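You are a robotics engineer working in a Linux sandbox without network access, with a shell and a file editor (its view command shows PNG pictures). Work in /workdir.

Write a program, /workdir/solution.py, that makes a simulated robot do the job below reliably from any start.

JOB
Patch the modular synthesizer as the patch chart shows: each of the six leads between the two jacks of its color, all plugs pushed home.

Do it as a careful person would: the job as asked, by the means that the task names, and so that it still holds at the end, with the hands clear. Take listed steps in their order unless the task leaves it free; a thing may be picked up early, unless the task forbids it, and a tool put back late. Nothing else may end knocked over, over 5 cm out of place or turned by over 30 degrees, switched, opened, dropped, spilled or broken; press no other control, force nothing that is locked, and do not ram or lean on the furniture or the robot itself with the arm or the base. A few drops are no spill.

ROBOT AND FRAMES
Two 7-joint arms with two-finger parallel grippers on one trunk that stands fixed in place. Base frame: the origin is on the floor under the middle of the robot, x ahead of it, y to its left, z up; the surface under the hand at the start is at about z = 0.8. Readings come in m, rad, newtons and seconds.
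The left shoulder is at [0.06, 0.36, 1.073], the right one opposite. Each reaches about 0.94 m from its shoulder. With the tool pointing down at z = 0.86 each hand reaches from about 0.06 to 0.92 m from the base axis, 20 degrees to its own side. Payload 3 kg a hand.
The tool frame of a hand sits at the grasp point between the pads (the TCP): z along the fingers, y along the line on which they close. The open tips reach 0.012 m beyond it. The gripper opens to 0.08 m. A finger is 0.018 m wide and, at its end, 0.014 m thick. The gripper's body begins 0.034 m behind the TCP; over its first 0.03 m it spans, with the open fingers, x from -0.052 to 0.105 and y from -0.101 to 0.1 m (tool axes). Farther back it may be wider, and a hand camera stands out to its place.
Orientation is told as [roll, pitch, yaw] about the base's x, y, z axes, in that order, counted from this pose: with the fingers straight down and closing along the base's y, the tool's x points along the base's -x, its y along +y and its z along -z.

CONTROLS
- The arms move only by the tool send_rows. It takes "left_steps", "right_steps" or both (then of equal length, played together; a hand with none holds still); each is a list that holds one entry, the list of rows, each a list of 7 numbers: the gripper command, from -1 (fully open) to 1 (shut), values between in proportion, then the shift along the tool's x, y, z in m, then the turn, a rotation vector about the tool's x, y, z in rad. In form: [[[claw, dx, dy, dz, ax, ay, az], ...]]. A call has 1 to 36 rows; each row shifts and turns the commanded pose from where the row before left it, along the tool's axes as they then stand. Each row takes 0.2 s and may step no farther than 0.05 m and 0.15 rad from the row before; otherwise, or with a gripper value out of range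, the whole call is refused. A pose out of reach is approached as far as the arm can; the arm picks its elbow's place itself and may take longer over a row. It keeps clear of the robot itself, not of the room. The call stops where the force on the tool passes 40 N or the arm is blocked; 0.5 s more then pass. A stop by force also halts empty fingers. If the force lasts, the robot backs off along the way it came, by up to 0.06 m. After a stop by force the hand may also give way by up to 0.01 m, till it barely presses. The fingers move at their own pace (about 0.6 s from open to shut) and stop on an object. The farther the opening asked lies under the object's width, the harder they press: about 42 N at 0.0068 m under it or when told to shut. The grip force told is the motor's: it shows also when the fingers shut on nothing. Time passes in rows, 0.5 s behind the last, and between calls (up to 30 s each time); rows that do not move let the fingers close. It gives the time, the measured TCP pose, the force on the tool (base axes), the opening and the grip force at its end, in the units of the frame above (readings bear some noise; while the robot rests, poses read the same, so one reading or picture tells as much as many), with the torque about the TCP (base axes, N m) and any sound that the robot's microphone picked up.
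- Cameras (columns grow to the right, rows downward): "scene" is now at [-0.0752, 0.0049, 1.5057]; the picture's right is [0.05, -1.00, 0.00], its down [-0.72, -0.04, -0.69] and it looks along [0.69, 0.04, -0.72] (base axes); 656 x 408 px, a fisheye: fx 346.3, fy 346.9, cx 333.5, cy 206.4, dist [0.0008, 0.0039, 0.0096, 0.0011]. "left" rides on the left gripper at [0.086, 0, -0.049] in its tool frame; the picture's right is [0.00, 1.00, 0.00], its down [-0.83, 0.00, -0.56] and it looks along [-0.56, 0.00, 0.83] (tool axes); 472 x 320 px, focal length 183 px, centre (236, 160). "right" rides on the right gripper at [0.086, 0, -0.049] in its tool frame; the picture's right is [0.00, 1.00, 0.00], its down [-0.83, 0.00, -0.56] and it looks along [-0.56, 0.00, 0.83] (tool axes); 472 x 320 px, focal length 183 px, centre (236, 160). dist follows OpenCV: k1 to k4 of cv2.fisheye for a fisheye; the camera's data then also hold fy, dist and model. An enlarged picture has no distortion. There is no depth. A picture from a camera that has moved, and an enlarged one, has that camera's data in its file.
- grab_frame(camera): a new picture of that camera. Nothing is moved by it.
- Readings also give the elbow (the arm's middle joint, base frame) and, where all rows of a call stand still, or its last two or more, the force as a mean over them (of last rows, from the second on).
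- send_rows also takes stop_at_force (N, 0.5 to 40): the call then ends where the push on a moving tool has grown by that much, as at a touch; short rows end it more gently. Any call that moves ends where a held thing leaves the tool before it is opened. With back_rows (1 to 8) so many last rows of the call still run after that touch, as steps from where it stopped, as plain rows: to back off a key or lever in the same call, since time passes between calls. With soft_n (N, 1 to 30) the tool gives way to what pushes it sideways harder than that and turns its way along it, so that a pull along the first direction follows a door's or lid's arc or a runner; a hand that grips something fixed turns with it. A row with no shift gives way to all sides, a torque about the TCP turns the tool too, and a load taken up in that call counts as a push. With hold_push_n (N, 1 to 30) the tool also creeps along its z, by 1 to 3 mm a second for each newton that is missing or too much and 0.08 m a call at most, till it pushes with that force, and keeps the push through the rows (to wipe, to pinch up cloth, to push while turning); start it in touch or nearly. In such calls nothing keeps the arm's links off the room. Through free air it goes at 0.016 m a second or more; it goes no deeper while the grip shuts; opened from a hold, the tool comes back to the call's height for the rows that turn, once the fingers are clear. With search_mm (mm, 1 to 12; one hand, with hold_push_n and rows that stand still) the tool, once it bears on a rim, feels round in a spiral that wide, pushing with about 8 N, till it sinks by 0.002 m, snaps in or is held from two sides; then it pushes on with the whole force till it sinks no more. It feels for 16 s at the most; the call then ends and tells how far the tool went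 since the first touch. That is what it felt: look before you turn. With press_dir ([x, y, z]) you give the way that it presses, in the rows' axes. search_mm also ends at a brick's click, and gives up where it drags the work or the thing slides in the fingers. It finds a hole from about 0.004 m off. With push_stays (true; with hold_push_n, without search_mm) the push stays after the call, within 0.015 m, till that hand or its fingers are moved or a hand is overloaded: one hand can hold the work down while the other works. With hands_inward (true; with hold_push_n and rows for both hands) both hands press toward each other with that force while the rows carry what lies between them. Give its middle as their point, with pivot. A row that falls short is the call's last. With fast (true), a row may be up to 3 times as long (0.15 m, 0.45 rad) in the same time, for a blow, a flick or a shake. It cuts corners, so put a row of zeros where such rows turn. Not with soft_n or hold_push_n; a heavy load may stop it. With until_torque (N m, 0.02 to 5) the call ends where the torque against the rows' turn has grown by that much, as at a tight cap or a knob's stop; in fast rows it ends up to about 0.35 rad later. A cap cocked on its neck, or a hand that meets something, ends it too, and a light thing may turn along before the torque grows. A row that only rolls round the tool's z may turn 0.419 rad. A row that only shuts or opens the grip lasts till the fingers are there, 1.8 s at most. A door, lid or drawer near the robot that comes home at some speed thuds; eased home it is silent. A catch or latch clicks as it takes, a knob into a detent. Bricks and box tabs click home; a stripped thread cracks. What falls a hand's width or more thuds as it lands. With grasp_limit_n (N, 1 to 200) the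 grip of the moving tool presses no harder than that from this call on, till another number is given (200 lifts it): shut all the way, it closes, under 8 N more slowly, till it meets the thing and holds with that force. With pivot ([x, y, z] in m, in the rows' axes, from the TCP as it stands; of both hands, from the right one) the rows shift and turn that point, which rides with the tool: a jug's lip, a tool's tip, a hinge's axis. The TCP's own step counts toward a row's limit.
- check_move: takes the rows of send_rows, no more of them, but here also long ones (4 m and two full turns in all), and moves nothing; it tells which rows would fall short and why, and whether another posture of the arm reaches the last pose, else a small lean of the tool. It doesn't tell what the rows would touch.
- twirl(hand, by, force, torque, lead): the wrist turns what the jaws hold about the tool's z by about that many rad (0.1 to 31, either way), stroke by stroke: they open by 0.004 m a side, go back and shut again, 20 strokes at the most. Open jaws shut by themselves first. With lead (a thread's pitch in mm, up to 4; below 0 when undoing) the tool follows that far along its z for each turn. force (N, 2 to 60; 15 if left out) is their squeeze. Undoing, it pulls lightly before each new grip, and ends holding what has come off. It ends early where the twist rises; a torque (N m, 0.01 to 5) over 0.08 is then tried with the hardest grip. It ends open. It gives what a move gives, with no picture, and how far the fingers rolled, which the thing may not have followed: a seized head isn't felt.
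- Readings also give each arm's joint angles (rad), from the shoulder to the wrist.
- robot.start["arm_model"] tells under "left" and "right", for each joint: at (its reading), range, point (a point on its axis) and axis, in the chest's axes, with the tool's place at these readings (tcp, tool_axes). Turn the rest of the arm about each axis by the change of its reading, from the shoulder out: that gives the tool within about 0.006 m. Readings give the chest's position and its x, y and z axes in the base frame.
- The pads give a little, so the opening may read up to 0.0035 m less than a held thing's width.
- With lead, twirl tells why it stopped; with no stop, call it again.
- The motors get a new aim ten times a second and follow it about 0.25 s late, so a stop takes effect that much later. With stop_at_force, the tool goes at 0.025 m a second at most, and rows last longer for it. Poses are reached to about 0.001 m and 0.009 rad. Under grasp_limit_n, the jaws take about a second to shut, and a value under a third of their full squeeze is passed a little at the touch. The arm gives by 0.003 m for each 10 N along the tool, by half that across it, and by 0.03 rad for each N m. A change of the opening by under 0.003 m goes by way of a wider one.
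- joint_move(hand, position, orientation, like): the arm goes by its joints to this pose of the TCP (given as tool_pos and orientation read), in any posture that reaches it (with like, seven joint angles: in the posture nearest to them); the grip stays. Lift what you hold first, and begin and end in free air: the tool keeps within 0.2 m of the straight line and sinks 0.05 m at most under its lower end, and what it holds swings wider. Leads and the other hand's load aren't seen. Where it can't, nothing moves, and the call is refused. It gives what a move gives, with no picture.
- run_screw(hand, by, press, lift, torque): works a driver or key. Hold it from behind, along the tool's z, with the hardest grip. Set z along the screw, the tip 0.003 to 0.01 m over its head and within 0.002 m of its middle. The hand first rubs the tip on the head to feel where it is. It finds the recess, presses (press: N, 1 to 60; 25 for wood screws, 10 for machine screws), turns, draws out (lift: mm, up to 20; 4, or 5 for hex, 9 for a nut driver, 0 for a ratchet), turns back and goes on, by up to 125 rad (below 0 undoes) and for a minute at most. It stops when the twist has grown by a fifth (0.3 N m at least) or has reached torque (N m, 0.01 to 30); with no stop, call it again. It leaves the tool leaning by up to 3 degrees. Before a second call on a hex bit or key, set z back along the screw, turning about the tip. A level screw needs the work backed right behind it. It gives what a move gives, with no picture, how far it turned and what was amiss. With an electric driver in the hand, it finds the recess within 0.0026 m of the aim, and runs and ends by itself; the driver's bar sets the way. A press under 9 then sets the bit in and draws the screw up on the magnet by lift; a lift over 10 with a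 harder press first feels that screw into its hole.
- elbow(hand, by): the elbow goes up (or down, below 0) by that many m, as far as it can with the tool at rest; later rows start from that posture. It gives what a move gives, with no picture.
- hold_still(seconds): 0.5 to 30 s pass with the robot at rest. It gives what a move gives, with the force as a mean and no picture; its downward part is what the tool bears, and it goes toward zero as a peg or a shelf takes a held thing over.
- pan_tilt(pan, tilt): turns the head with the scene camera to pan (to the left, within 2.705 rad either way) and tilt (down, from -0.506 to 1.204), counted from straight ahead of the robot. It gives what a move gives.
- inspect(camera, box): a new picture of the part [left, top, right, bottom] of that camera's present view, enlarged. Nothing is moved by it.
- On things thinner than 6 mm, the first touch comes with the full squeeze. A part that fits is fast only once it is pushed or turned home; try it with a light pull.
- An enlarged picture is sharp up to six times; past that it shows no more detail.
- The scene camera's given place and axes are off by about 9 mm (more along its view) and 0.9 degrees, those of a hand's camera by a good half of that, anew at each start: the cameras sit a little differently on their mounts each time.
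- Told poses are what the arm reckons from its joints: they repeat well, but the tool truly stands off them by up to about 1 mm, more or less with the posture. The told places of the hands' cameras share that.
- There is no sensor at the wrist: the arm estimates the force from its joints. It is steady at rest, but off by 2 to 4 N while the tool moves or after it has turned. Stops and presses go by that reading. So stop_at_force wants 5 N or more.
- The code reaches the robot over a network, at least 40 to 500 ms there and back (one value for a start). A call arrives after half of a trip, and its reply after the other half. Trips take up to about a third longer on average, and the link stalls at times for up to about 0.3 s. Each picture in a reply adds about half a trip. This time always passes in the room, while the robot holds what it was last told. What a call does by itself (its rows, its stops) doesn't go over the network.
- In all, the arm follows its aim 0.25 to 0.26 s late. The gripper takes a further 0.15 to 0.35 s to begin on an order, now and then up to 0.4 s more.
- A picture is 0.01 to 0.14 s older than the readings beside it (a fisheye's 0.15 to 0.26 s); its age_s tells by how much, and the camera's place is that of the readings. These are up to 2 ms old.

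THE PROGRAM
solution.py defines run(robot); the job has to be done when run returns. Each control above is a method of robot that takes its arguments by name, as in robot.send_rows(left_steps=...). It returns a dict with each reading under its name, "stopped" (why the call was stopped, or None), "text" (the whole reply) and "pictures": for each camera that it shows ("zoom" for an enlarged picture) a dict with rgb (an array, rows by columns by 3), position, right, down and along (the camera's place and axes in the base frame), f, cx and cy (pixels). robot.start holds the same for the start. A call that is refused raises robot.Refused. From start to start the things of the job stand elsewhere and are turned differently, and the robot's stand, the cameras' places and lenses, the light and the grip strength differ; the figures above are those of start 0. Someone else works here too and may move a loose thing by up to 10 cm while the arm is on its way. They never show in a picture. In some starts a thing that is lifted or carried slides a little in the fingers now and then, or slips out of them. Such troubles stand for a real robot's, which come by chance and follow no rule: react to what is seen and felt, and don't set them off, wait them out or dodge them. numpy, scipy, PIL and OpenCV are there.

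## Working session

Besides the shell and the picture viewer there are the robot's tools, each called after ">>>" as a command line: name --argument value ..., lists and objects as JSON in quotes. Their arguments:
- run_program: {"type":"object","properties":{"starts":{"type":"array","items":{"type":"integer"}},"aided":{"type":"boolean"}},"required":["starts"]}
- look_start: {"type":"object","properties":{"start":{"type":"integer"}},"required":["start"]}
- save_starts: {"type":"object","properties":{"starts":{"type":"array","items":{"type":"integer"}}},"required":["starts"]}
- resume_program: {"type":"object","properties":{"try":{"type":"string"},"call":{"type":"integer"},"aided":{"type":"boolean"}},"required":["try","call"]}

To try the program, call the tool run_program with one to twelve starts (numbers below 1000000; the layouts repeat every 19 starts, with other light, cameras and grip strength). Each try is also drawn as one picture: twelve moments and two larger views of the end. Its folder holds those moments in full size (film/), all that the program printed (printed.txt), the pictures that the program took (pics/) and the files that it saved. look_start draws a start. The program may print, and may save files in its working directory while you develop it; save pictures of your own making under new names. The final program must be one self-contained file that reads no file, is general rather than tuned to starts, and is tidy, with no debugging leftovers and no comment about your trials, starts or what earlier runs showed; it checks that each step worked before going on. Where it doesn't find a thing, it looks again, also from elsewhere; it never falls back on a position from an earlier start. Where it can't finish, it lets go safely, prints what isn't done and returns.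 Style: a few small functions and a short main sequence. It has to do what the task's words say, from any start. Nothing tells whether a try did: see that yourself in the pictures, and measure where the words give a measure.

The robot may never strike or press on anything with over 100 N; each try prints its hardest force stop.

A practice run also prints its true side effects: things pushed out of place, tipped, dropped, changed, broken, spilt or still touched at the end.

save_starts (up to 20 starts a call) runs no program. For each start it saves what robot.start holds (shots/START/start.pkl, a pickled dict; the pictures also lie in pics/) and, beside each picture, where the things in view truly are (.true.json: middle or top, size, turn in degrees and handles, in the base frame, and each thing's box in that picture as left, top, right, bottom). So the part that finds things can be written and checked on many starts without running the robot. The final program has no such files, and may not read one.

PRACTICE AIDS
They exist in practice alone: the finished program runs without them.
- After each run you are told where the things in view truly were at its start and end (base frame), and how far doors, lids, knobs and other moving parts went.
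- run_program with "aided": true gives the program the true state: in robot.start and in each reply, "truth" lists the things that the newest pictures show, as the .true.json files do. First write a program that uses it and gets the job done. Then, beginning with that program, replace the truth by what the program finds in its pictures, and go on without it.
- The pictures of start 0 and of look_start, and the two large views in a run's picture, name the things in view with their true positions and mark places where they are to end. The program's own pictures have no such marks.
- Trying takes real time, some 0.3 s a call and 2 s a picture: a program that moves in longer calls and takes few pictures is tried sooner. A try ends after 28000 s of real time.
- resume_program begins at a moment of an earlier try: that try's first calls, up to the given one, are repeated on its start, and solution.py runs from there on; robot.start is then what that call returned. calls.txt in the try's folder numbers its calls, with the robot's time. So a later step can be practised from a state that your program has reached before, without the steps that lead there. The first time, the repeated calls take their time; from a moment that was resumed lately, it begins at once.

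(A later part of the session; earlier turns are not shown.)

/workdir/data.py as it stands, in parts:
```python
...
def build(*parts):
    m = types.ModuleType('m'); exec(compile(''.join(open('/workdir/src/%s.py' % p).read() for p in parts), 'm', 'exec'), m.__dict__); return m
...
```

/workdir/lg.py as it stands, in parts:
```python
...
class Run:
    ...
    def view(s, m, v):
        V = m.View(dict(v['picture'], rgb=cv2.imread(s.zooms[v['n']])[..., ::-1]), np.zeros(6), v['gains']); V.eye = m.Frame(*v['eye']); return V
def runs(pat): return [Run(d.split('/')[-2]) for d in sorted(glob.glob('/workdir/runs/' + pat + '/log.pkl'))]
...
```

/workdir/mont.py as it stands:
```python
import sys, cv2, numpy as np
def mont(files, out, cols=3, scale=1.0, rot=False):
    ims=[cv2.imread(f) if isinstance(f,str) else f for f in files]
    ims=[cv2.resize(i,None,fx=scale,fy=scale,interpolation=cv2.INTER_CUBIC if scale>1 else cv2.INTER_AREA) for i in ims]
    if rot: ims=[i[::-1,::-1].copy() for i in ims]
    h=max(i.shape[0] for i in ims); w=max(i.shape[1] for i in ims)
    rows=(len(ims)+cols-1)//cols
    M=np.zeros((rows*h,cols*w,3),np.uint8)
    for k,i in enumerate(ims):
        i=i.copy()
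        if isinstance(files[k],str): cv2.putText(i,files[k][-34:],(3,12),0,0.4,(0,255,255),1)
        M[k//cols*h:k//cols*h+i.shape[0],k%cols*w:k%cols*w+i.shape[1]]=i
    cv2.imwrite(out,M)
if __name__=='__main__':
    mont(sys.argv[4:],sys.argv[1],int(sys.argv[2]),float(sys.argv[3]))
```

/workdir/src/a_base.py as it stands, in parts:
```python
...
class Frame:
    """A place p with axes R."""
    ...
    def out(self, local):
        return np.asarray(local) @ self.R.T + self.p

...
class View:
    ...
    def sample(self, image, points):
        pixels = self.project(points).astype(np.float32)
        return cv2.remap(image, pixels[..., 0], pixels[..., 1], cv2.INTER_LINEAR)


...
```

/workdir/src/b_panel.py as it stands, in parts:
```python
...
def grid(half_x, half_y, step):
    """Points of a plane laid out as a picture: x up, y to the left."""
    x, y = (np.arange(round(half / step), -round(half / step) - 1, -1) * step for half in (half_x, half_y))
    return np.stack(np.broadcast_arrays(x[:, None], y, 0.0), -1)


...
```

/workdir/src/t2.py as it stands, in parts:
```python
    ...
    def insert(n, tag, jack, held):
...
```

```bash
cd /workdir && cat src/d_steps.py src/e_main.py src/dbg.py mk.py
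```

```text
# ---------------------------------------------------------------- handling a lead

def hold(lean, along, across):
    """A held plug in the tool's frame: its lean from the fingers, and how far its middle lies beyond the TCP."""
    R = turn(Y * np.radians(lean))
    return Frame(R @ [-across, 0, along], R)


CROSS_HOLD, SIDE_HOLD, REAR_HOLD = hold(90, -0.009, 0.007), hold(48, 0.0105, 0.003), hold(12, 0.0155, 0.0)
# In the panel's frame: where a lead's free end hangs to be caught, and the lane in front of the standing leads.
STATION, LANE = np.array([0.03, 0.22, 0.09]), -0.065


def take(arm, plug, grasp, via):
    """Closes the hand on the plug, coming by way of a point in the tool's frame."""
    start, gap, goal = arm.aim, arm.gap, plug @ grasp.inverse()
    arm.move(goal @ Frame(via), goal, step=0.004, stop_at_force=12, touching=True)
    if arm.pose.apart(goal)[0] < 0.006:
        arm.grip(0)
    if not 0.008 < arm.read("finger_gap") < 0.014:
        arm.grip(gap)
        arm.move(start, step=0.01)
        raise Setback("the hand missed the plug")
    arm.grasp = arm.pose.inverse() @ plug


def from_above(arm, plug):
    """A lying plug's frame and the grasp for it, with the hand leaning no more than it must to reach that far."""
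    for lean in np.arange(0, 0.25, 0.02):
        rolled = Frame(plug.p, axes(plug.z, Z + lean * unit(SHOULDERS[arm.name] - plug.p)))
        grasp = CROSS_HOLD.shifted(Z * 0.023 * lean)
        hand = rolled @ grasp.inverse()
        if arm.within_reach(hand).apart(hand)[0] < 0.002:
            break
    return rolled, grasp


def pick_up(rig, color):
    """The left hand lifts the lead by one plug, without dragging it across its neighbours."""
    left = rig.left
    guess = find_lying_plug(rig, color)
    plug, grasp = from_above(left, guess)
    left.gap = 0.0175
    left.move(*(left.within_reach(plug.shifted(Z * height) @ grasp.inverse()) for height in (0.15, 0.04)))
    plug, grasp = from_above(left, see_plug([left], color, guess, LYING, 0.55))
    take(left, plug, grasp, -Z * 0.016)
    tilted = Frame(left.aim.p + Z * 0.27 - plug.z * 0.12, from_left(rig, STATION, 60).R)
    rig.lift = [left.aim, left.within_reach(left.aim.shifted(Z * 0.12 - plug.z * 0.03)), left.within_reach(tilted)]
    left.move(*rig.lift)


def catch(rig, color, arm, plug, grasp):
    """The arm takes the plug that hangs from the other hand."""
    arm.gap = 0.06
    for distance, spread in [(0.085, 0.015)] + 3 * [(0.045, 0.004)]:
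        arm.move(plug.shifted(plug.x * distance) @ grasp.inverse())
        guess, plug = plug, see_plug([rig.right, rig.left], color, plug, [spread, spread, spread, 0.05, 0.05], 0.45)
        if distance < 0.05 and plug.apart(guess)[0] < 0.003:
            break
    take(arm, plug, grasp, grasp.x * 0.01)


def catch_with_right(rig, color):
    rig.left.move(from_left(rig, STATION + [0, 0.09, 0.212], 60))
    catch(rig, color, rig.right, upright(rig, STATION), SIDE_HOLD)
    rig.left.move(from_left(rig, rig.panel.into(rig.right.aim.p) + [0, 0.16, 0.14]))


def way_in(rig, jack):
    """A plug's frame with its pin at the jack's mouth, and the level way from there out to the lane."""
    free = [side for side in (0, -1, 1) if jack >= 7 or jack + 7 + side not in set(rig.plugged) - {6}]
    mouth = upright(rig, JACKS[jack] + Z * PIN_TIP, 0.65 * (free or [-1])[0])
    return mouth, mouth.x * (LANE - JACKS[jack][0]) / (mouth.x @ rig.panel.x)


def carry(rig, jack, plug):
    """Takes the right hand's plug along the lane to this frame, with the left hand beside it."""
    right, left = rig.right, rig.left
    places = [np.array([LANE, rig.panel.into(point)[1], 0.085]) for point in (right.aim.p, plug.p)]
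    plugs = [upright(rig, place) for place in places] + [plug]
    beside = [place + [0, 0.2, 0.06] for place in places] + [JACKS[jack] + [-0.04, 0.195, 0.1]]
    rig.move({right: [plug @ right.grasp.inverse() for plug in plugs], left: [from_left(rig, place) for place in beside]})


def push_home(rig, mouth):
    """Sets the right hand's plug into the jack below it and pushes; tells whether it snapped in."""
    right = rig.right

    def depth(hand):
        return mouth.into((hand @ right.grasp).p)[2]

    rig.heard = ""
    right.move(*(mouth.shifted(Z * height) @ right.grasp.inverse() for height in (0.003, -0.008)),
               step=0.002, stop_at_force=8, touching=True)
    if depth(right.pose) < 0.004:
        rig.call("send_rows", right_steps=[right.rows_to(right.aim, 3)], hold_push_n=14, search_mm=4,
                 press_dir=right.grasp.z.tolist())
        right.aim = right.pose
    if depth(right.pose) < 0.004:
        right.move(right.aim.shifted(Z * 0.008), step=0.003)
        raise Setback("the pin did not find the jack")
    right.move(right.aim.shifted(Z * (depth(right.aim) - 0.022)), step=0.003, touching=True)
    print('   pushed', mouth.into((right.pose @ right.grasp).p) * 1000, right.read('ft_force'))#DBG
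    right.move(right.pose.shifted(Z * 0.0005))
    return "snap" in rig.heard


def back_out(rig, way):
    """Draws the right hand out toward the front, for a cable would catch on it if it rose."""
    right = rig.right
    right.move(right.aim.shifted(Z * 0.012 + unit(way) * 0.02), right.aim.shifted(Z * 0.022 + way), step=0.006)


def plug_in(rig, color, jack):
    """The right hand brings its plug in low from the front, so that standing loops bend away behind it."""
    right, left = rig.right, rig.left
    mouth, way = way_in(rig, jack)
    carry(rig, jack, mouth.shifted(way + Z * 0.02))
    plug = see_plug([right, left], color, right.pose @ right.grasp, [0.003, 0.001, 0.003, 0.06, 0.01], 0.33)
    right.grasp = right.pose.inverse() @ plug
    right.move(*(mouth.shifted(way * part + Z * 0.005) @ right.grasp.inverse() for part in (1, 0)), step=0.006)
    peek(rig, mouth)#DBG
    views = [arm.look(rig.panel.out(Y * (JACKS[jack][1] + aside)), 0.11) for arm, aside in ((right, 0), (left, 0.05))]
    rig.panel = refit_panel(views, rig.panel, 0.01) or rig.panel
    mouth, way = way_in(rig, jack)
    rig.plugged[jack] = push_home(rig, mouth)
    right.grip(0.017)
    peek(rig, mouth)#DBG
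    back_out(rig, way)
    peek(rig, mouth)#DBG


def hand_over(rig, color, jack):
    """The right hand takes the left hand's plug from behind; the lead's other end is in this jack."""
    right, left = rig.right, rig.left
    place = [-0.1, JACKS[jack] @ [-0.7, 1, 0] + 0.097, 0.1]
    offer = left.within_reach(rig.panel @ Frame(place, axes([-0.35, 0.35, -0.85], Y)) @ left.grasp.inverse())
    guess = offer @ left.grasp @ Frame(np.zeros(3), turn(-Z * np.pi / 2))
    ready = guess @ REAR_HOLD.inverse() @ Frame([0.04, 0, -0.03])
    right.gap = 0.024
    rig.move({left: [offer, offer], right: [ready.shifted(rig.panel.R @ [-0.03, -0.1, 0.03]), ready]})
    plug = see_plug([right, left], color, guess, [0.003, 0.002, 0.003, 0.04, 0.03], 0.35, REAR_OUTLINE)
    take(right, plug, REAR_HOLD, [0.015, 0, -0.002])
    left.grip(0.03)
    clear = left.aim @ Frame(-Z * 0.06)
    left.move(clear, clear.shifted(rig.panel.y * 0.1 + Z * 0.03), step=0.02)


# ---------------------------------------------------------------- the job

def plan(chart):
    """The leads in working order, each with its right-hand jack first."""
    leads = {color: sorted(jacks, key=lambda jack: JACKS[jack][1]) for color, jacks in chart.items()}
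    return dict(sorted(leads.items(), key=lambda lead: JACKS[lead[1][0]] @ [-2.3, 1, 0]))


def advance(rig, color, jacks):
    """Takes the next step with this lead."""
    free = [jack for jack in jacks if jack not in rig.plugged]
    filled = [jack for jack in jacks if jack in rig.plugged]
    if rig.right.holding and (rig.left.holding or filled):
        plug_in(rig, color, free[0])
    elif rig.left.holding and filled:
        hand_over(rig, color, filled[0])
    elif rig.left.holding:
        catch_with_right(rig, color)
    elif filled or rig.right.holding:
        raise RuntimeError('no recovery yet')
    else:
        pick_up(rig, color)


def step_back(rig):
    right, left = rig.right, rig.left
    out = right.aim.shifted(rig.panel.x * min(0, LANE - 0.03 - rig.panel.into(right.aim.p)[0]) + Z * 0.04)
    rig.move({right: [out], left: [left.within_reach(left.aim.shifted(Z * 0.04))]}, step=0.01)


def run(robot):
    rig = Rig(robot); fails = 0
    try:
        leads = plan(survey(rig))
        print(leads)
        for color, jacks in leads.items():
            print('=====', color)
            rig.left.park(); rig.right.park()
            before = dict(rig.plugged)
            check_plugs(rig, leads)
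            print('plugged', rig.plugged)
            for _ in range(8):
                if all(jack in rig.plugged for jack in jacks): break
                try:
                    advance(rig, color, jacks)
                except Setback as setback:
                    print('SETBACK', setback); fails += 1; assert fails < 4
                    step_back(rig)
            step_back(rig)
            peek(rig, upright(rig, JACKS[jacks[1]]))
        rig.left.park(); rig.right.park()
        check_plugs(rig, leads)
        print('plugged', rig.plugged)
        rig.right.park()
    except Exception:
        import traceback; print(traceback.format_exc())
    finish(rig)
import pickle, sys, time
np.set_printoptions(precision=3, suppress=True, linewidth=200)
LOG = dict(fits=[], refits=[], calls=[]); NCALL = [0]; NZOOM = [0]; PEEK = True
def where():
    f = sys._getframe(2); names = []
    while f and f.f_code.co_name != 'run':
        if f.f_code.co_name not in ('move', 'call', 'look', 'grip', 'advance', '<listcomp>', '<genexpr>', 'wrapped'): names.append(f.f_code.co_name)
        f = f.f_back
    return '/'.join(names[::-1])
def st(arm, tag=''):
    d = arm.rig.state; h = arm.name
    print(tag, h[0], arm.pose.p, 'F', d[h + '_ft_force'], 'gap', d[h + '_finger_gap'], 'q', np.round(d[h + '_joint angles'], 1).tolist(), 'el', np.round(d[h + '_elbow'], 2).tolist())
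_call = Rig.call
def call(self, control, **a):
    NCALL[0] += 1
    try: r = _call(self, control, **a)
    except Setback as e: print('   REFUSED #%d' % NCALL[0], control, e); raise
    if control == 'inspect':
        r['pictures']['zoom']['n'] = NZOOM[0]; NZOOM[0] += 1
    LOG['calls'].append(dict(n=NCALL[0], control=control, where=where(), zoom=NZOOM[0] - 1, **{k: v for k, v in r.items() if k != 'pictures'}))
    t = [l[:130] for l in r['text'].split('\n') if not l.startswith(('left_', 'right_', 'left joints', 'right joints', 'chest', 'head ', 't:', 'stops so far'))]
    if control not in ('inspect', 'grab_frame', 'hold_still') and t or 'heard' in r['text']: print('   #%d' % NCALL[0], where(), control, t)
    return r
Rig.call = call
_move = Rig.move
def move(self, paths, *a, **k):
    try: _move(self, paths, *a, **k)
    except Setback:
        for arm in paths: st(arm, '   SHORT by %s' % (paths[arm][-1].p - arm.pose.p))
        raise
Rig.move = move
def light(v): return dict(n=v.picture['n'], eye=(v.eye.p, v.eye.R), gains=v.gains, picture={k: x for k, x in v.picture.items() if k != 'rgb'})
_fit = fit_plug
def fit_plug(views, color, guess, spread, body=WHOLE_OUTLINE):
    plug, scores = _fit(views, color, guess, spread, body)
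    LOG['fits'].append(dict(where=where(), call=NCALL[0], views=[light(v) for v in views], color=color, guess=(guess.p, guess.R), spread=spread, rear=body is not WHOLE_OUTLINE, plug=(plug.p, plug.R), scores=scores))
    print('   fit', where().replace('/see_plug', ''), color, 'z%d' % views[0].picture['n'], (guess.into(plug.p) * 1000).round(1), np.degrees(plug.z @ guess.R[:, :2]).round(1), scores.round(2))
    return plug, scores
_refit = refit_panel
def refit_panel(views, panel, reach):
    new = _refit(views, panel, reach)
    LOG['refits'].append(dict(where=where(), call=NCALL[0], views=[light(v) for v in views], panel=(panel.p, panel.R), new=new and (new.p, new.R)))
    if new is None: print('none')
    elif 'watch' in where(): print('   panel', new.p.round(4).tolist(), np.degrees(np.arctan2(new.x[1], new.x[0])).round(2))
    return new
def peek(rig, mouth):
    if PEEK and not rig.left.holding:
        rig.left.look(mouth.p + Z * 0.04, 0.2); print('   peek z%d' % (NZOOM[0] - 1), rig.right.read('ft_force'))
def snapshot(rig):
    F = lambda f: f and (f.p.tolist(), f.R.tolist())
    return dict(panel=F(rig.panel), plugged={k: bool(v) for k, v in rig.plugged.items()}, lift=[F(f) for f in rig.lift], arms={a.name: dict(bias=a.bias.tolist(), mount=a.mount.tolist(), gains=a.gains.tolist(), aim=F(a.aim), gap=a.gap, grasp=F(a.grasp)) for a in (rig.left, rig.right)})
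def traced(f):
    def wrapped(rig, *a):
        print('--', f.__name__, *[x for x in a if not isinstance(x, dict)], '#%d' % NCALL[0], 't', rig.state['t'])
        LOG.setdefault('states', {})[NCALL[0]] = snapshot(rig)
        r = f(rig, *a)
        if f.__name__ != 'check_plugs': st(rig.right, '  '); st(rig.left, '  ')
        return r
    return wrapped
for _n in ('pick_up', 'catch_with_right', 'catch_with_left', 'plug_in', 'hand_over', 'unplug', 'check_plugs', 'let_go'):
    if _n in globals(): globals()[_n] = traced(globals()[_n])
def finish(rig):
    pickle.dump(LOG, open('log.pkl', 'wb'))
    print('END t', rig.state['t'], 'calls', NCALL[0], 'zooms', NZOOM[0]); print(' ' * 1500)
import sys
# usage: mk.py final | dbg [extra parts]
parts = ['a_base', 'b_panel', 'b_plug', 'c_survey', 'd_steps', 'e_main']
if sys.argv[1] == 'final':
    text = ''.join(l for p in parts for l in open(f'/workdir/src/{p}.py') if not l.rstrip().endswith('#DBG')).rstrip() + '\n'
else:
    text = '\n'.join(open(f'/workdir/src/{p}.py').read() for p in parts + ['dbg'] + sys.argv[2:])
open('/workdir/solution.py', 'w').write(text)
exec(compile(text, 'solution.py', 'exec'), {}); print(len(text.splitlines()), 'lines')
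```

```bash
cd /workdir && cat lg.py data.py ed.py pl.sh; cat my/fv.py my/fake.py; ls runs | tail -20; ls my; nproc; free -g
```

```text
import glob, pickle, sys, types, cv2, numpy as np
np.set_printoptions(precision=3, suppress=True, linewidth=200)
class Run:
    def __init__(s, name):
        s.dir = glob.glob('/workdir/runs/' + name)[0]; s.name = s.dir.split('/')[-1]; s.log = pickle.load(open(s.dir + '/log.pkl', 'rb'))
        s.zooms = sorted(glob.glob(s.dir + '/pics/*zoom.png'), key=lambda f: int(f.split('/')[-1].split('_')[0]))
        s.zooms = s.zooms[len(s.zooms) - s.log['calls'][-1]['zoom'] - 1:]
    def view(s, m, v):
        V = m.View(dict(v['picture'], rgb=cv2.imread(s.zooms[v['n']])[..., ::-1]), np.zeros(6), v['gains']); V.eye = m.Frame(*v['eye']); return V
def runs(pat): return [Run(d.split('/')[-2]) for d in sorted(glob.glob('/workdir/runs/' + pat + '/log.pkl'))]
if __name__ == '__main__':
    r = Run(sys.argv[2])
    if sys.argv[1] == 'c':
        for c in r.log['calls']:
            if int(sys.argv[3]) <= c['n'] <= int(sys.argv[4]) and c['control'] not in ('inspect', 'hold_still'):
                print(c['n'], c['t'], c['where'][-22:], c['control'][:5], *[f"{h[0]} {np.array(c[h + '_tool_pos'])} F{c[h + '_ft_force']} g{c[h + '_finger_gap']} q{np.round(c[h + '_joint angles'], 1)}" for h in (sys.argv[5:] or ['left', 'right'])])
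    else:  # z RUN cols scale n n-m ...
        from mont import mont
        ns = [n for a in sys.argv[5:] for n in range(int(a.split('-')[0]), int(a.split('-')[-1]) + 1)]
        ims = []
        for n in ns:
            im = cv2.imread(r.zooms[n])[::-1, ::-1].copy(); cv2.putText(im, 'z%d' % n, (3, 20), 0, 0.7, (0, 255, 255), 2); ims.append(im)
        mont(ims, '/workdir/my/a.png', int(sys.argv[3]), float(sys.argv[4]))
import glob, pickle, importlib, sys, types
import numpy as np, cv2
np.set_printoptions(precision=2, suppress=True, linewidth=200)
def build(*parts):
    m = types.ModuleType('m'); exec(compile(''.join(open('/workdir/src/%s.py' % p).read() for p in parts), 'm', 'exec'), m.__dict__); return m
def load(m, pat):
    out = []
    for f in sorted(glob.glob('/workdir/runs/' + pat)):
        d = pickle.load(open(f, 'rb')); d['file'] = f[14:-4]
        if 'views' in d: d['views'] = [m.View(*v) for v in d['views']]
        if 'view' in d: d['view'] = m.View(*d['view'])
        for k in ('guess', 'panel'):
            if k in d: d[k] = m.Frame(*d[k])
        if 'hands' in d: d['hands'] = [m.Frame(*h) for h in d['hands']]
        out.append(d)
    return out
def draw(m, v, plug, text='', size=0.075, px=220):
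    im = (np.sqrt(v.rgb[..., ::-1]) * 255).astype(np.uint8).copy()
    s = px / (size * v.focal / v.eye.into(plug.p)[2]); c = v.project(plug.p)
    M = np.array([[-s, 0, px * 0.36 + s * c[0]], [0, -s, px / 2 + s * c[1]]]); im = cv2.warpAffine(im, M, (int(px * 0.72), px))
    B = m.outline_axes(v.eye.p, plug.p[None], plug.z[None])[0]
    for O in (m.WHOLE_OUTLINE, m.PIN_OUTLINE):
        for p in v.project(plug.p + O.mean(0) @ B) @ M[:, :2].T + M[:, 2]:
            if 0 <= p[0] < im.shape[1] - 1 and 0 <= p[1] < px - 1: im[int(p[1] + .5), int(p[0] + .5)] = (255, 255, 0)
    for i, t in enumerate(text.split('\n')): cv2.putText(im, t, (2, 10 + 11 * i), 0, 0.35, (0, 255, 255), 1)
    return im
def sub(name, old, new):
    p = '/workdir/src/%s.py' % name; s = open(p).read(); assert s.count(old) == 1, (name, s.count(old), old[:60]); open(p, 'w').write(s.replace(old, new))
def between(name, a, b, new):
    p = '/workdir/src/%s.py' % name; s = open(p).read(); assert s.count(a) == 1, (name, s.count(a), a); i = s.index(a); j = s.index(b, i + 1) if b else len(s); open(p, 'w').write(s[:i] + new + s[j:])
#!/bin/bash
# pl.sh RUN [from-pattern] : compact log
awk -v p="${2:-=====}" '$0~p{f=1} /^Traceback/{exit} f{print}' /workdir/runs/$1/printed.txt | grep -v "^panel score\|find_lying\|^ *$" | sed 's/plug_in\///; s/catch_with_right\///; s/send_rows //; s/: the force on the tool changed by as much.*//; s/, .stopped in row 3 (right hand): it sank.*//; s/, approached as far as the arm can//' | cut -c1-${W:-170}
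import sys; sys.path.insert(0,'/workdir')
from lg import *
from data import build, draw
from mont import mont
m=build('a_base','b_panel','b_plug')
# fv.py RUN zoom...  : show fits (picture with outline, tint)
ims=[]
for a in sys.argv[1:]:
    if '_' in a: r=Run(a); continue
    for f in r.log['fits']:
        if f['views'][0]['n']==int(a):
            for v in f['views']:
                V=r.view(m,v); P=m.Frame(*f['plug']); ims.append(draw(m,V,P,'z%d %s'%(v['n'],f['scores'].round(2)),px=300))
                px=V.sample(m.blur(V.rgb,1.5),P.out(np.array([[[0,0,z] for z in (-0.02,-0.012,0,0.008)]])))
                print(v['n'],V.gains,cv2.cvtColor(px,cv2.COLOR_RGB2HSV)[0].round(2).tolist())
                t=m.tint(V.rgb,f['color']); V.picture=dict(V.picture,rgb=np.dstack([t*t*232]*3)+m.BLACK_LEVEL); V.gains=np.float32(1); ims.append(draw(m,V,P,px=300))
mont(ims,'/workdir/my/a.png',6 if len(ims)>4 else 4)
# dry run: a kinematic stand-in for the robot, with perception stubbed, to catch slips in the code
import sys, pickle, types, numpy as np
from scipy.spatial.transform import Rotation
m = types.ModuleType('m'); exec(compile(open('/workdir/solution.py').read(), 'solution.py', 'exec'), m.__dict__)
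class Robot:
    class Refused(Exception): pass
    def __init__(s):
        s.start = pickle.load(open('/workdir/shots/0/start.pkl', 'rb')); s.t = 0
        s.pose = {h: m.Frame(s.start[h + '_tool_pos'], m.DOWN) for h in ('left', 'right')}; s.gap = dict(left=.08, right=.08)
    def reply(s, text=''):
        d = dict(s.start); d['text'] = text; d['t'] = round(s.t, 1)
        for h in s.pose:
            d[h + '_tool_pos'] = s.pose[h].p.tolist(); d[h + '_orientation'] = Rotation.from_matrix(s.pose[h].R @ m.DOWN.T).as_euler('xyz').tolist(); d[h + '_finger_gap'] = max(s.gap[h], 0.0105)
        return d
    def send_rows(s, left_steps=None, right_steps=None, **k):
        for h, st in (('left', left_steps), ('right', right_steps)):
            if st:
                assert 1 <= len(st[0]) <= 36
                for r in st[0]:
                    assert np.linalg.norm(r[1:4]) <= .05 and np.linalg.norm(r[4:]) <= .15 and abs(r[0]) <= 1
                    s.pose[h] = s.pose[h] @ m.Frame(r[1:4], m.turn(r[4:])); s.gap[h] = (1 - r[0]) * .04
        s.t += 0.9 + 0.2 * len((left_steps or right_steps)[0])
        return s.reply('heard: snap' if s.pose['right'].p[2] < 0.861 else '')
    def hold_still(s, seconds): s.t += 1; return s.reply()
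    def check_move(s, **k): return s.reply()
    def joint_move(s, hand, position, orientation, like): s.pose[hand] = m.Frame(position, m.DOWN); return s.reply()
    def inspect(s, camera, box):
        assert 0 <= box[0] < box[2] <= 472 and 0 <= box[1] < box[3] <= 320, box
        d = s.reply(); d['pictures'] = dict(zoom=dict(s.start['pictures'][camera])); return d
P = m.Frame([float(sys.argv[1]), float(sys.argv[2]), .84])
def survey(rig):
    rig.panel = P
    return dict(red=[0, 9], yellow=[1, 7], green=[2, 10], blue=[4, 12], orange=[5, 13], purple=[6, 11])
m.survey = survey; m.find_panel = lambda *a: P; m.refit_panel = lambda *a: P
m.fit_plug = lambda views, c, g, *a: (g, np.ones(len(views)))
m.lying_plugs = lambda *a: [m.Frame([P.p[0] + .17, P.p[1] + .52, .806], m.axes(m.Y, m.Z))]
wr = m.Arm.within_reach
def within(s, g):
    r = wr(s, g)
    if np.linalg.norm(r.p - g.p) > 0: print('      clamped', sys._getframe(1).f_code.co_name, (r.p - g.p).round(3))
    return r
m.Arm.within_reach = within
import os; os.chdir('/tmp'); m.run(Robot())
009_start0
010_start0
011_start0
012_start0
013_start0
013_start2
013_start6
014_start0
014_start2
014_start6
015_start19
015_start25
015_start32
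016_start38
016_start44
016_start51
017_start21
017_start57
017_start63
017_start70
a.png
a1.png
a2.png
b.png
ba.pk
chart.py
col.py
col2.py
fake.py
far.py
fit1.py
fv.py
k1.py
over.py
t.py
wb.py
2
               total        used        free      shared  buff/cache   available
Mem:               3           0           3           0           0           3
Swap:              0           0           0
```

```bash
cd /workdir && W=200 ./pl.sh 017_start57 "===== red" | tail -60; ls runs/017_start57 runs/017_start57/film
```

```text
   fit check_plugs yellow z142 [ 0.   0.1 -0.9] [0.1 0. ] [0.84]
   fit check_plugs green z142 [-0.1  0.3 -0.5] [-0.1 -0. ] [0.72]
   fit check_plugs purple z142 [-0.1  0.6 -2.6] [-0.  -0.6] [0.75]
   fit check_plugs blue z142 [-0.   0.5 -1.3] [-0.  -1.1] [0.82]
   fit check_plugs orange z142 [-0.2  0.3 -0.1] [-0.5 -0.9] [0.79]
plugged {1: np.True_, 2: np.True_, 4: np.True_, 5: np.True_, 6: np.True_, 7: np.True_, 10: np.True_, 11: np.True_, 12: np.True_, 13: np.True_}
-- pick_up red #433 t 650.0
   fit pick_up red z147 [-0.1  1.2  0.1] [-0.  -2.2] [0.71]
   r [ 0.567 -0.193  0.999] F [0.5, 0.2, 1.6] gap 0.0168 q [-1.2, 0.6, 1.6, 2.2, -0.8, 1.0, 0.9] el [0.21, -0.49, 1.33]
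   l [0.662 0.154 1.083] F [-3.1, -0.2, -1.1] gap 0.0109 q [-0.2, 0.2, 0.4, 1.8, 0.5, 1.0, -1.6] el [0.21, 0.35, 1.37]
-- catch_with_right red #445 t 672.4
   fit catch red z148 [-4.  -2.8 -1.8] [-3.3  2.9] [0.73 0.85]
   fit catch red z150 [-0.  -0.2  0.1] [ 0.3 -0.2] [0.75 0.96]
   r [0.672 0.008 0.939] F [-0.4, -0.3, -0.3] gap 0.0111 q [-0.2, 0.7, 0.9, 1.9, -2.0, 0.8, 1.9] el [0.32, -0.35, 1.28]
   l [0.668 0.17  1.082] F [-0.9, -1.7, 0.8] gap 0.0109 q [-0.3, 0.2, 0.4, 1.9, 0.8, 1.1, -1.8] el [0.21, 0.37, 1.36]
-- plug_in red 9 #457 t 686.4
   fit plug_in red z152 [ 0.1 -2.9 -0.5] [1.1 0.2] [0.53 0.53]
   jacks [0, 1] none
   #466 push_home ["stopped in row 8 (right hand)
   #467 push_home ['heard: snap']
   pushed [-0.154 -0.284 14.187] [ 1.   1.1 22.4]
   r [ 0.577 -0.172  0.879] F [0.4, 0.2, -0.9] gap 0.017 q [-1.0, 1.0, 1.3, 2.5, -2.4, 1.0, 1.9] el [0.27, -0.55, 1.24]
   l [0.582 0.024 0.94 ] F [-2.1, -0.1, -0.2] gap 0.0109 q [-0.1, 0.4, 0.6, 2.1, 1.0, 0.6, -2.0] el [0.24, 0.33, 1.34]
-- hand_over red 9 #470 t 705.3
   fit hand_over red z156 [-3.   0.7  1.4] [-2.9  0.9] [0.83 0.28]
   r [ 0.549 -0.067  0.95 ] F [0.1, 1.0, -0.8] gap 0.0109 q [-0.9, 1.1, 1.5, 2.1, -1.0, 1.0, 1.2] el [0.31, -0.53, 1.2]
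   l [0.544 0.106 0.982] F [-0.9, -0.7, -0.1] gap 0.0298 q [-0.4, 0.3, 0.6, 2.2, 1.3, 1.2, -2.0] el [0.22, 0.38, 1.36]
-- plug_in red 0 #478 t 718.8
   fit plug_in red z158 [ 2.  -1.2 -1.9] [2.  0.6] [0.74 0.57]
   peek z160 [ 1.4  2.1 -0.4]
   jacks [3, 1] [ 0.025  0.779 -0.02  -0.536]
   #489 push_home ['heard: snap']
   pushed [-1.117 -0.097 13.472] [-1.   1.2 16.7]
   peek z163 [0.5 0.7 2. ]
   peek z164 [-0.3 -0.7 -0.3]
   r [ 0.581 -0.035  0.886] F [-0.3, -0.7, -0.3] gap 0.017 q [-0.4, 0.9, 1.2, 1.9, -1.2, 1.1, 2.0] el [0.33, -0.39, 1.26]
   l [0.62  0.099 0.94 ] F [-1.4, -2.7, 0.0] gap 0.0298 q [-0.2, 0.4, 0.6, 2.1, 0.9, 0.7, -2.0] el [0.25, 0.36, 1.34]
   peek z165 [-0.7 -0.6 -0.5]
-- check_plugs #503 t 758.1
   jacks [2] none
   fit check_plugs red z167 [0.  0.6 0. ] [0.2 0.8] [0.39]
   fit check_plugs yellow z167 [0.2 0.9 4.5] [ 0.2 -0. ] [0.56]
   fit check_plugs green z167 [-0.   0.1  0.4] [-0.2 -0.2] [0.3]
   fit check_plugs blue z167 [0.1 0.1 2.2] [ 0.5 -0.2] [0.52]
   fit check_plugs orange z167 [-0.1  0.5 -3.1] [-0.3  0.9] [0.49]
   fit check_plugs purple z167 [-0.   0.6 -0.5] [-0.1  1.6] [0.37]
   fit check_plugs yellow z167 [0.1 1.4 0.1] [0.3 0.2] [0.71]
   fit check_plugs red z167 [-0.1 -1.1 -2.6] [-0.3 -1.9] [0.45]
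   fit check_plugs green z167 [-0.   0.5 -2. ] [-0.1  0.5] [0.59]
   fit check_plugs purple z167 [-0.1  0.9 -4.7] [-0.2 -0.2] [0.61]
   fit check_plugs blue z167 [-0.2  0.6 -3.9] [ 0.3 -0.5] [0.68]
   fit check_plugs orange z167 [-0.2  0.4 -2.4] [-0.3 -0.5] [0.65]
   jacks [2] none
   fit check_plugs red z168 [0.1 1.5 1.6] [0.2 1.2] [0.69]
   fit check_plugs green z168 [0.1 1.4 0.6] [0.2 1. ] [0.77]
   fit check_plugs orange z168 [-0.   1.2  1.1] [-0.1  1. ] [0.42]
   fit check_plugs purple z168 [0.  0.5 1.3] [0.1 1. ] [0.44]
   fit check_plugs red z168 [ 0.   0.8 -0.8] [0.  0.8] [0.74]
   fit check_plugs purple z168 [ 0.   0.5 -0.8] [ 0.2 -0.3] [0.74]
   fit check_plugs blue z168 [ 0.   0.2 -0.6] [0.1 0.8] [0.75]
runs/017_start57:
calls.txt
film
film.png
log.pkl
pics
printed.txt
solution.py

runs/017_start57/film:
00_0s.png
01_34s.png
02_64s.png
03_104s.png
04_137s.png
05_193s.png
06_243s.png
07_338s.png
08_425s.png
09_585s.png
10_684s.png
11_781s.png
```

```bash
cd /workdir && W=200 ./pl.sh 017_start57 "check_plugs #503" | tail -12; grep -n "panel score" runs/017_start57/printed.txt | tail; tail -30 runs/017_start57/printed.txt | cut -c1-200; python lg.py z 017_start57 2 0.8 166-169
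```

```text
   fit check_plugs green z167 [-0.   0.5 -2. ] [-0.1  0.5] [0.59]
   fit check_plugs purple z167 [-0.1  0.9 -4.7] [-0.2 -0.2] [0.61]
   fit check_plugs blue z167 [-0.2  0.6 -3.9] [ 0.3 -0.5] [0.68]
   fit check_plugs orange z167 [-0.2  0.4 -2.4] [-0.3 -0.5] [0.65]
   jacks [2] none
   fit check_plugs red z168 [0.1 1.5 1.6] [0.2 1.2] [0.69]
   fit check_plugs green z168 [0.1 1.4 0.6] [0.2 1. ] [0.77]
   fit check_plugs orange z168 [-0.   1.2  1.1] [-0.1  1. ] [0.42]
   fit check_plugs purple z168 [0.  0.5 1.3] [0.1 1. ] [0.44]
   fit check_plugs red z168 [ 0.   0.8 -0.8] [0.  0.8] [0.74]
   fit check_plugs purple z168 [ 0.   0.5 -0.8] [ 0.2 -0.3] [0.74]
   fit check_plugs blue z168 [ 0.   0.2 -0.6] [0.1 0.8] [0.75]
51:panel score 0.6441019
98:panel score 0.5879689
149:panel score 0.57975185
201:panel score 0.54658103
256:panel score 0.48065045
308:panel score 0.44560868
309:panel score 0.48243514
323:panel score 0.45707428
332:panel score 0.44951084
333:panel score 0.43735725
   fit check_plugs red z167 [-0.1 -1.1 -2.6] [-0.3 -1.9] [0.45]
   fit check_plugs green z167 [-0.   0.5 -2. ] [-0.1  0.5] [0.59]
   fit check_plugs purple z167 [-0.1  0.9 -4.7] [-0.2 -0.2] [0.61]
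   fit check_plugs blue z167 [-0.2  0.6 -3.9] [ 0.3 -0.5] [0.68]
   fit check_plugs orange z167 [-0.2  0.4 -2.4] [-0.3 -0.5] [0.65]
panel score 0.45707428
   jacks [2] none
   fit check_plugs red z168 [0.1 1.5 1.6] [0.2 1.2] [0.69]
   fit check_plugs green z168 [0.1 1.4 0.6] [0.2 1. ] [0.77]
   fit check_plugs orange z168 [-0.   1.2  1.1] [-0.1  1. ] [0.42]
   fit check_plugs purple z168 [0.  0.5 1.3] [0.1 1. ] [0.44]
   fit check_plugs red z168 [ 0.   0.8 -0.8] [0.  0.8] [0.74]
   fit check_plugs purple z168 [ 0.   0.5 -0.8] [ 0.2 -0.3] [0.74]
   fit check_plugs blue z168 [ 0.   0.2 -0.6] [0.1 0.8] [0.75]
panel score 0.44951084
panel score 0.43735725
Traceback (most recent call last):
  File "solution.py", line 782, in run
    check_plugs(rig, leads)
    ~~~~~~~~~~~^^^^^^^^^^^^
  File "solution.py", line 844, in wrapped
    r = f(rig, *a)
  File "solution.py", line 546, in check_plugs
    view = watch_panel(rig, aside)
  File "solution.py", line 538, in watch_panel
    raise Setback("the synthesizer is not in sight")
<run_path>.Setback: the synthesizer is not in sight

END t 781.2 calls 518 zooms 171
                                                                                                                                                                                                        
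```

View /workdir/my/a.png

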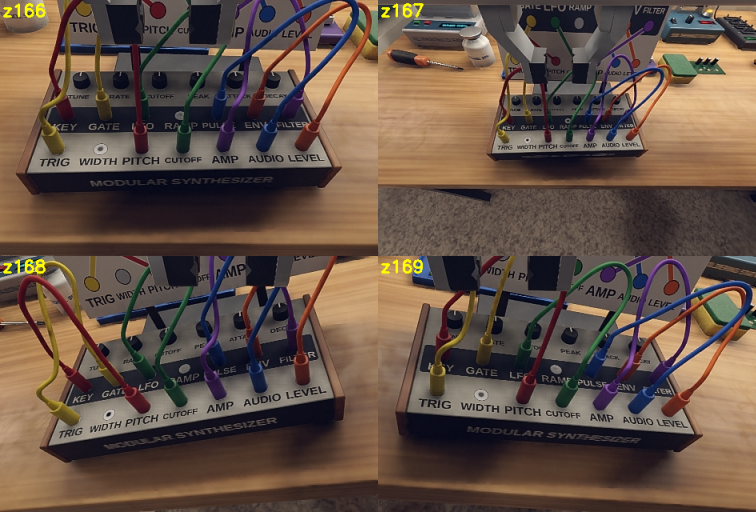

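View /workdir/runs/017_start57/film.png

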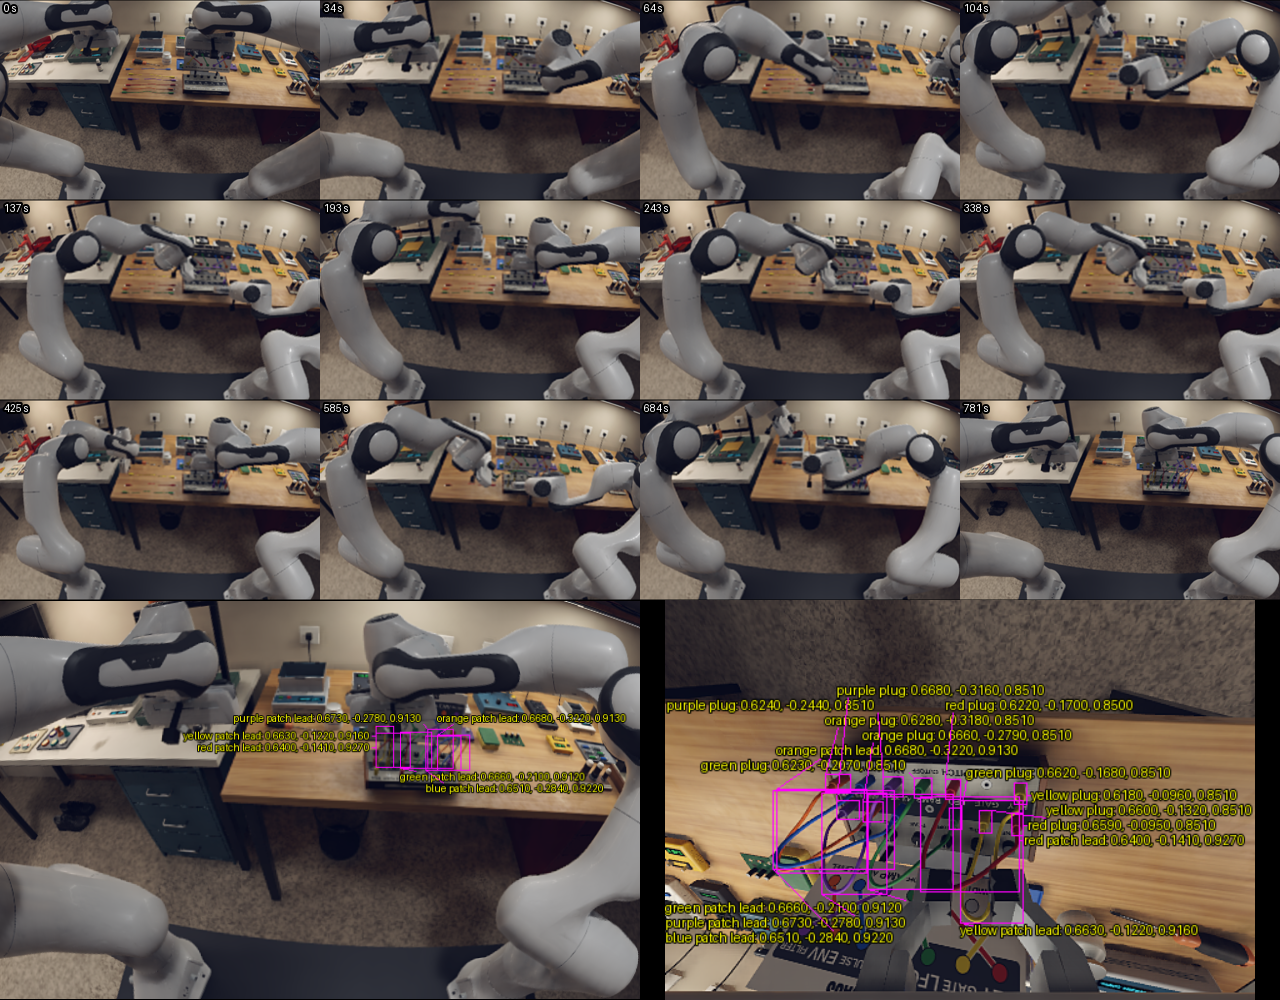

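```bash
cd /workdir && python lg.py z 017_start57 4 0.66 150-165
```

```text
(no output)
```

View /workdir/my/a.png

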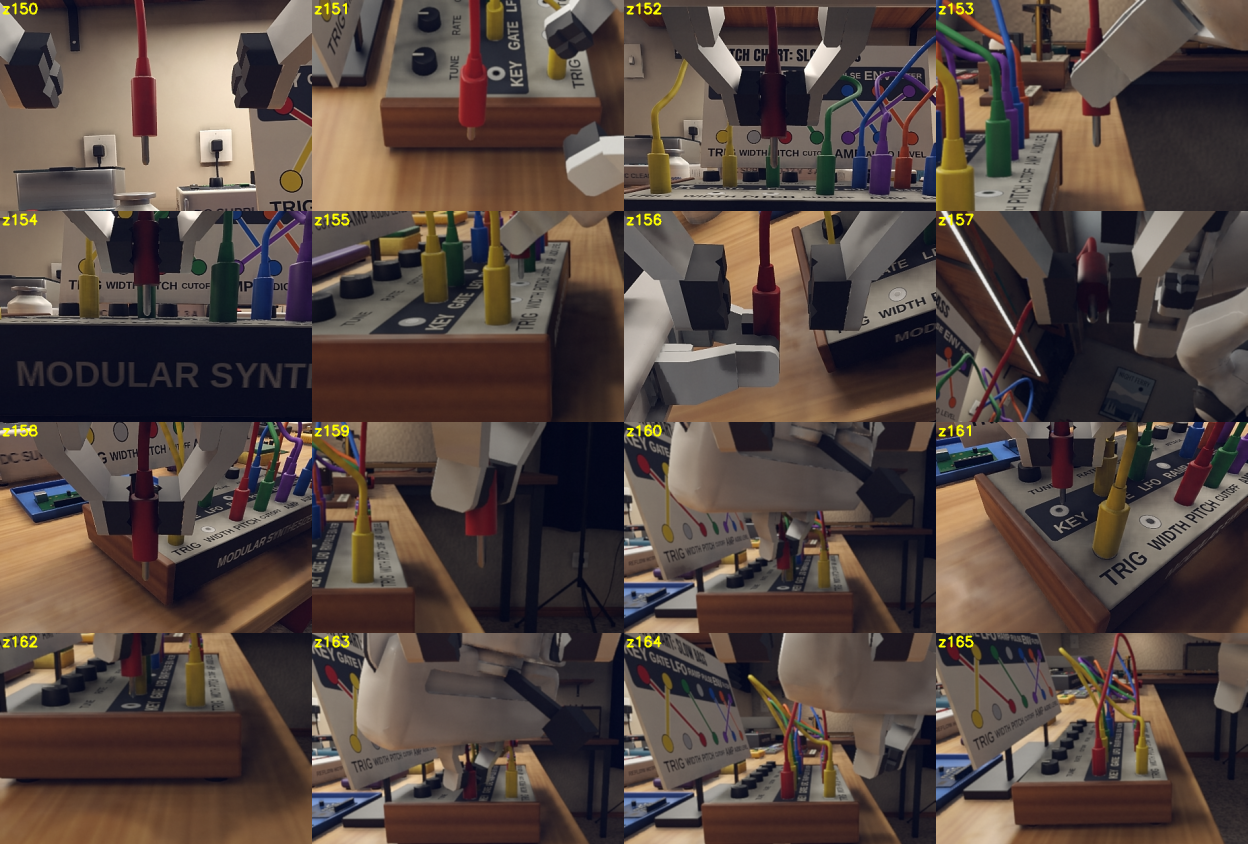

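```bash
cd /workdir && cat > my/p1.py <<'E'
import sys; sys.path.insert(0,'/workdir')
from lg import *
from data import build
from mont import mont
m=build('a_base','b_panel','b_plug')
ims=[]
for r in runs('017_start[57]*'):
    W=[f for f in r.log['refits'] if 'watch' in f['where']]; H=[f for f in r.log['refits'] if 'watch' not in f['where']]
    for f,k in ((W[0],0),(W[-1],0),(H[-2],1),(H[-1],0)):
        V=r.view(m,f['views'][k]); P=m.Frame(*(f['new'] or f['panel']))
        ims.append((np.sqrt(V.sample(V.rgb,P.out(m.grid(0.07,0.14,0.0005)+[0.02,0,0])))[...,::-1]*255).astype(np.uint8))
mont(ims,'/workdir/my/a.png',2)
E
python my/p1.py
```

```text
(no output)
```

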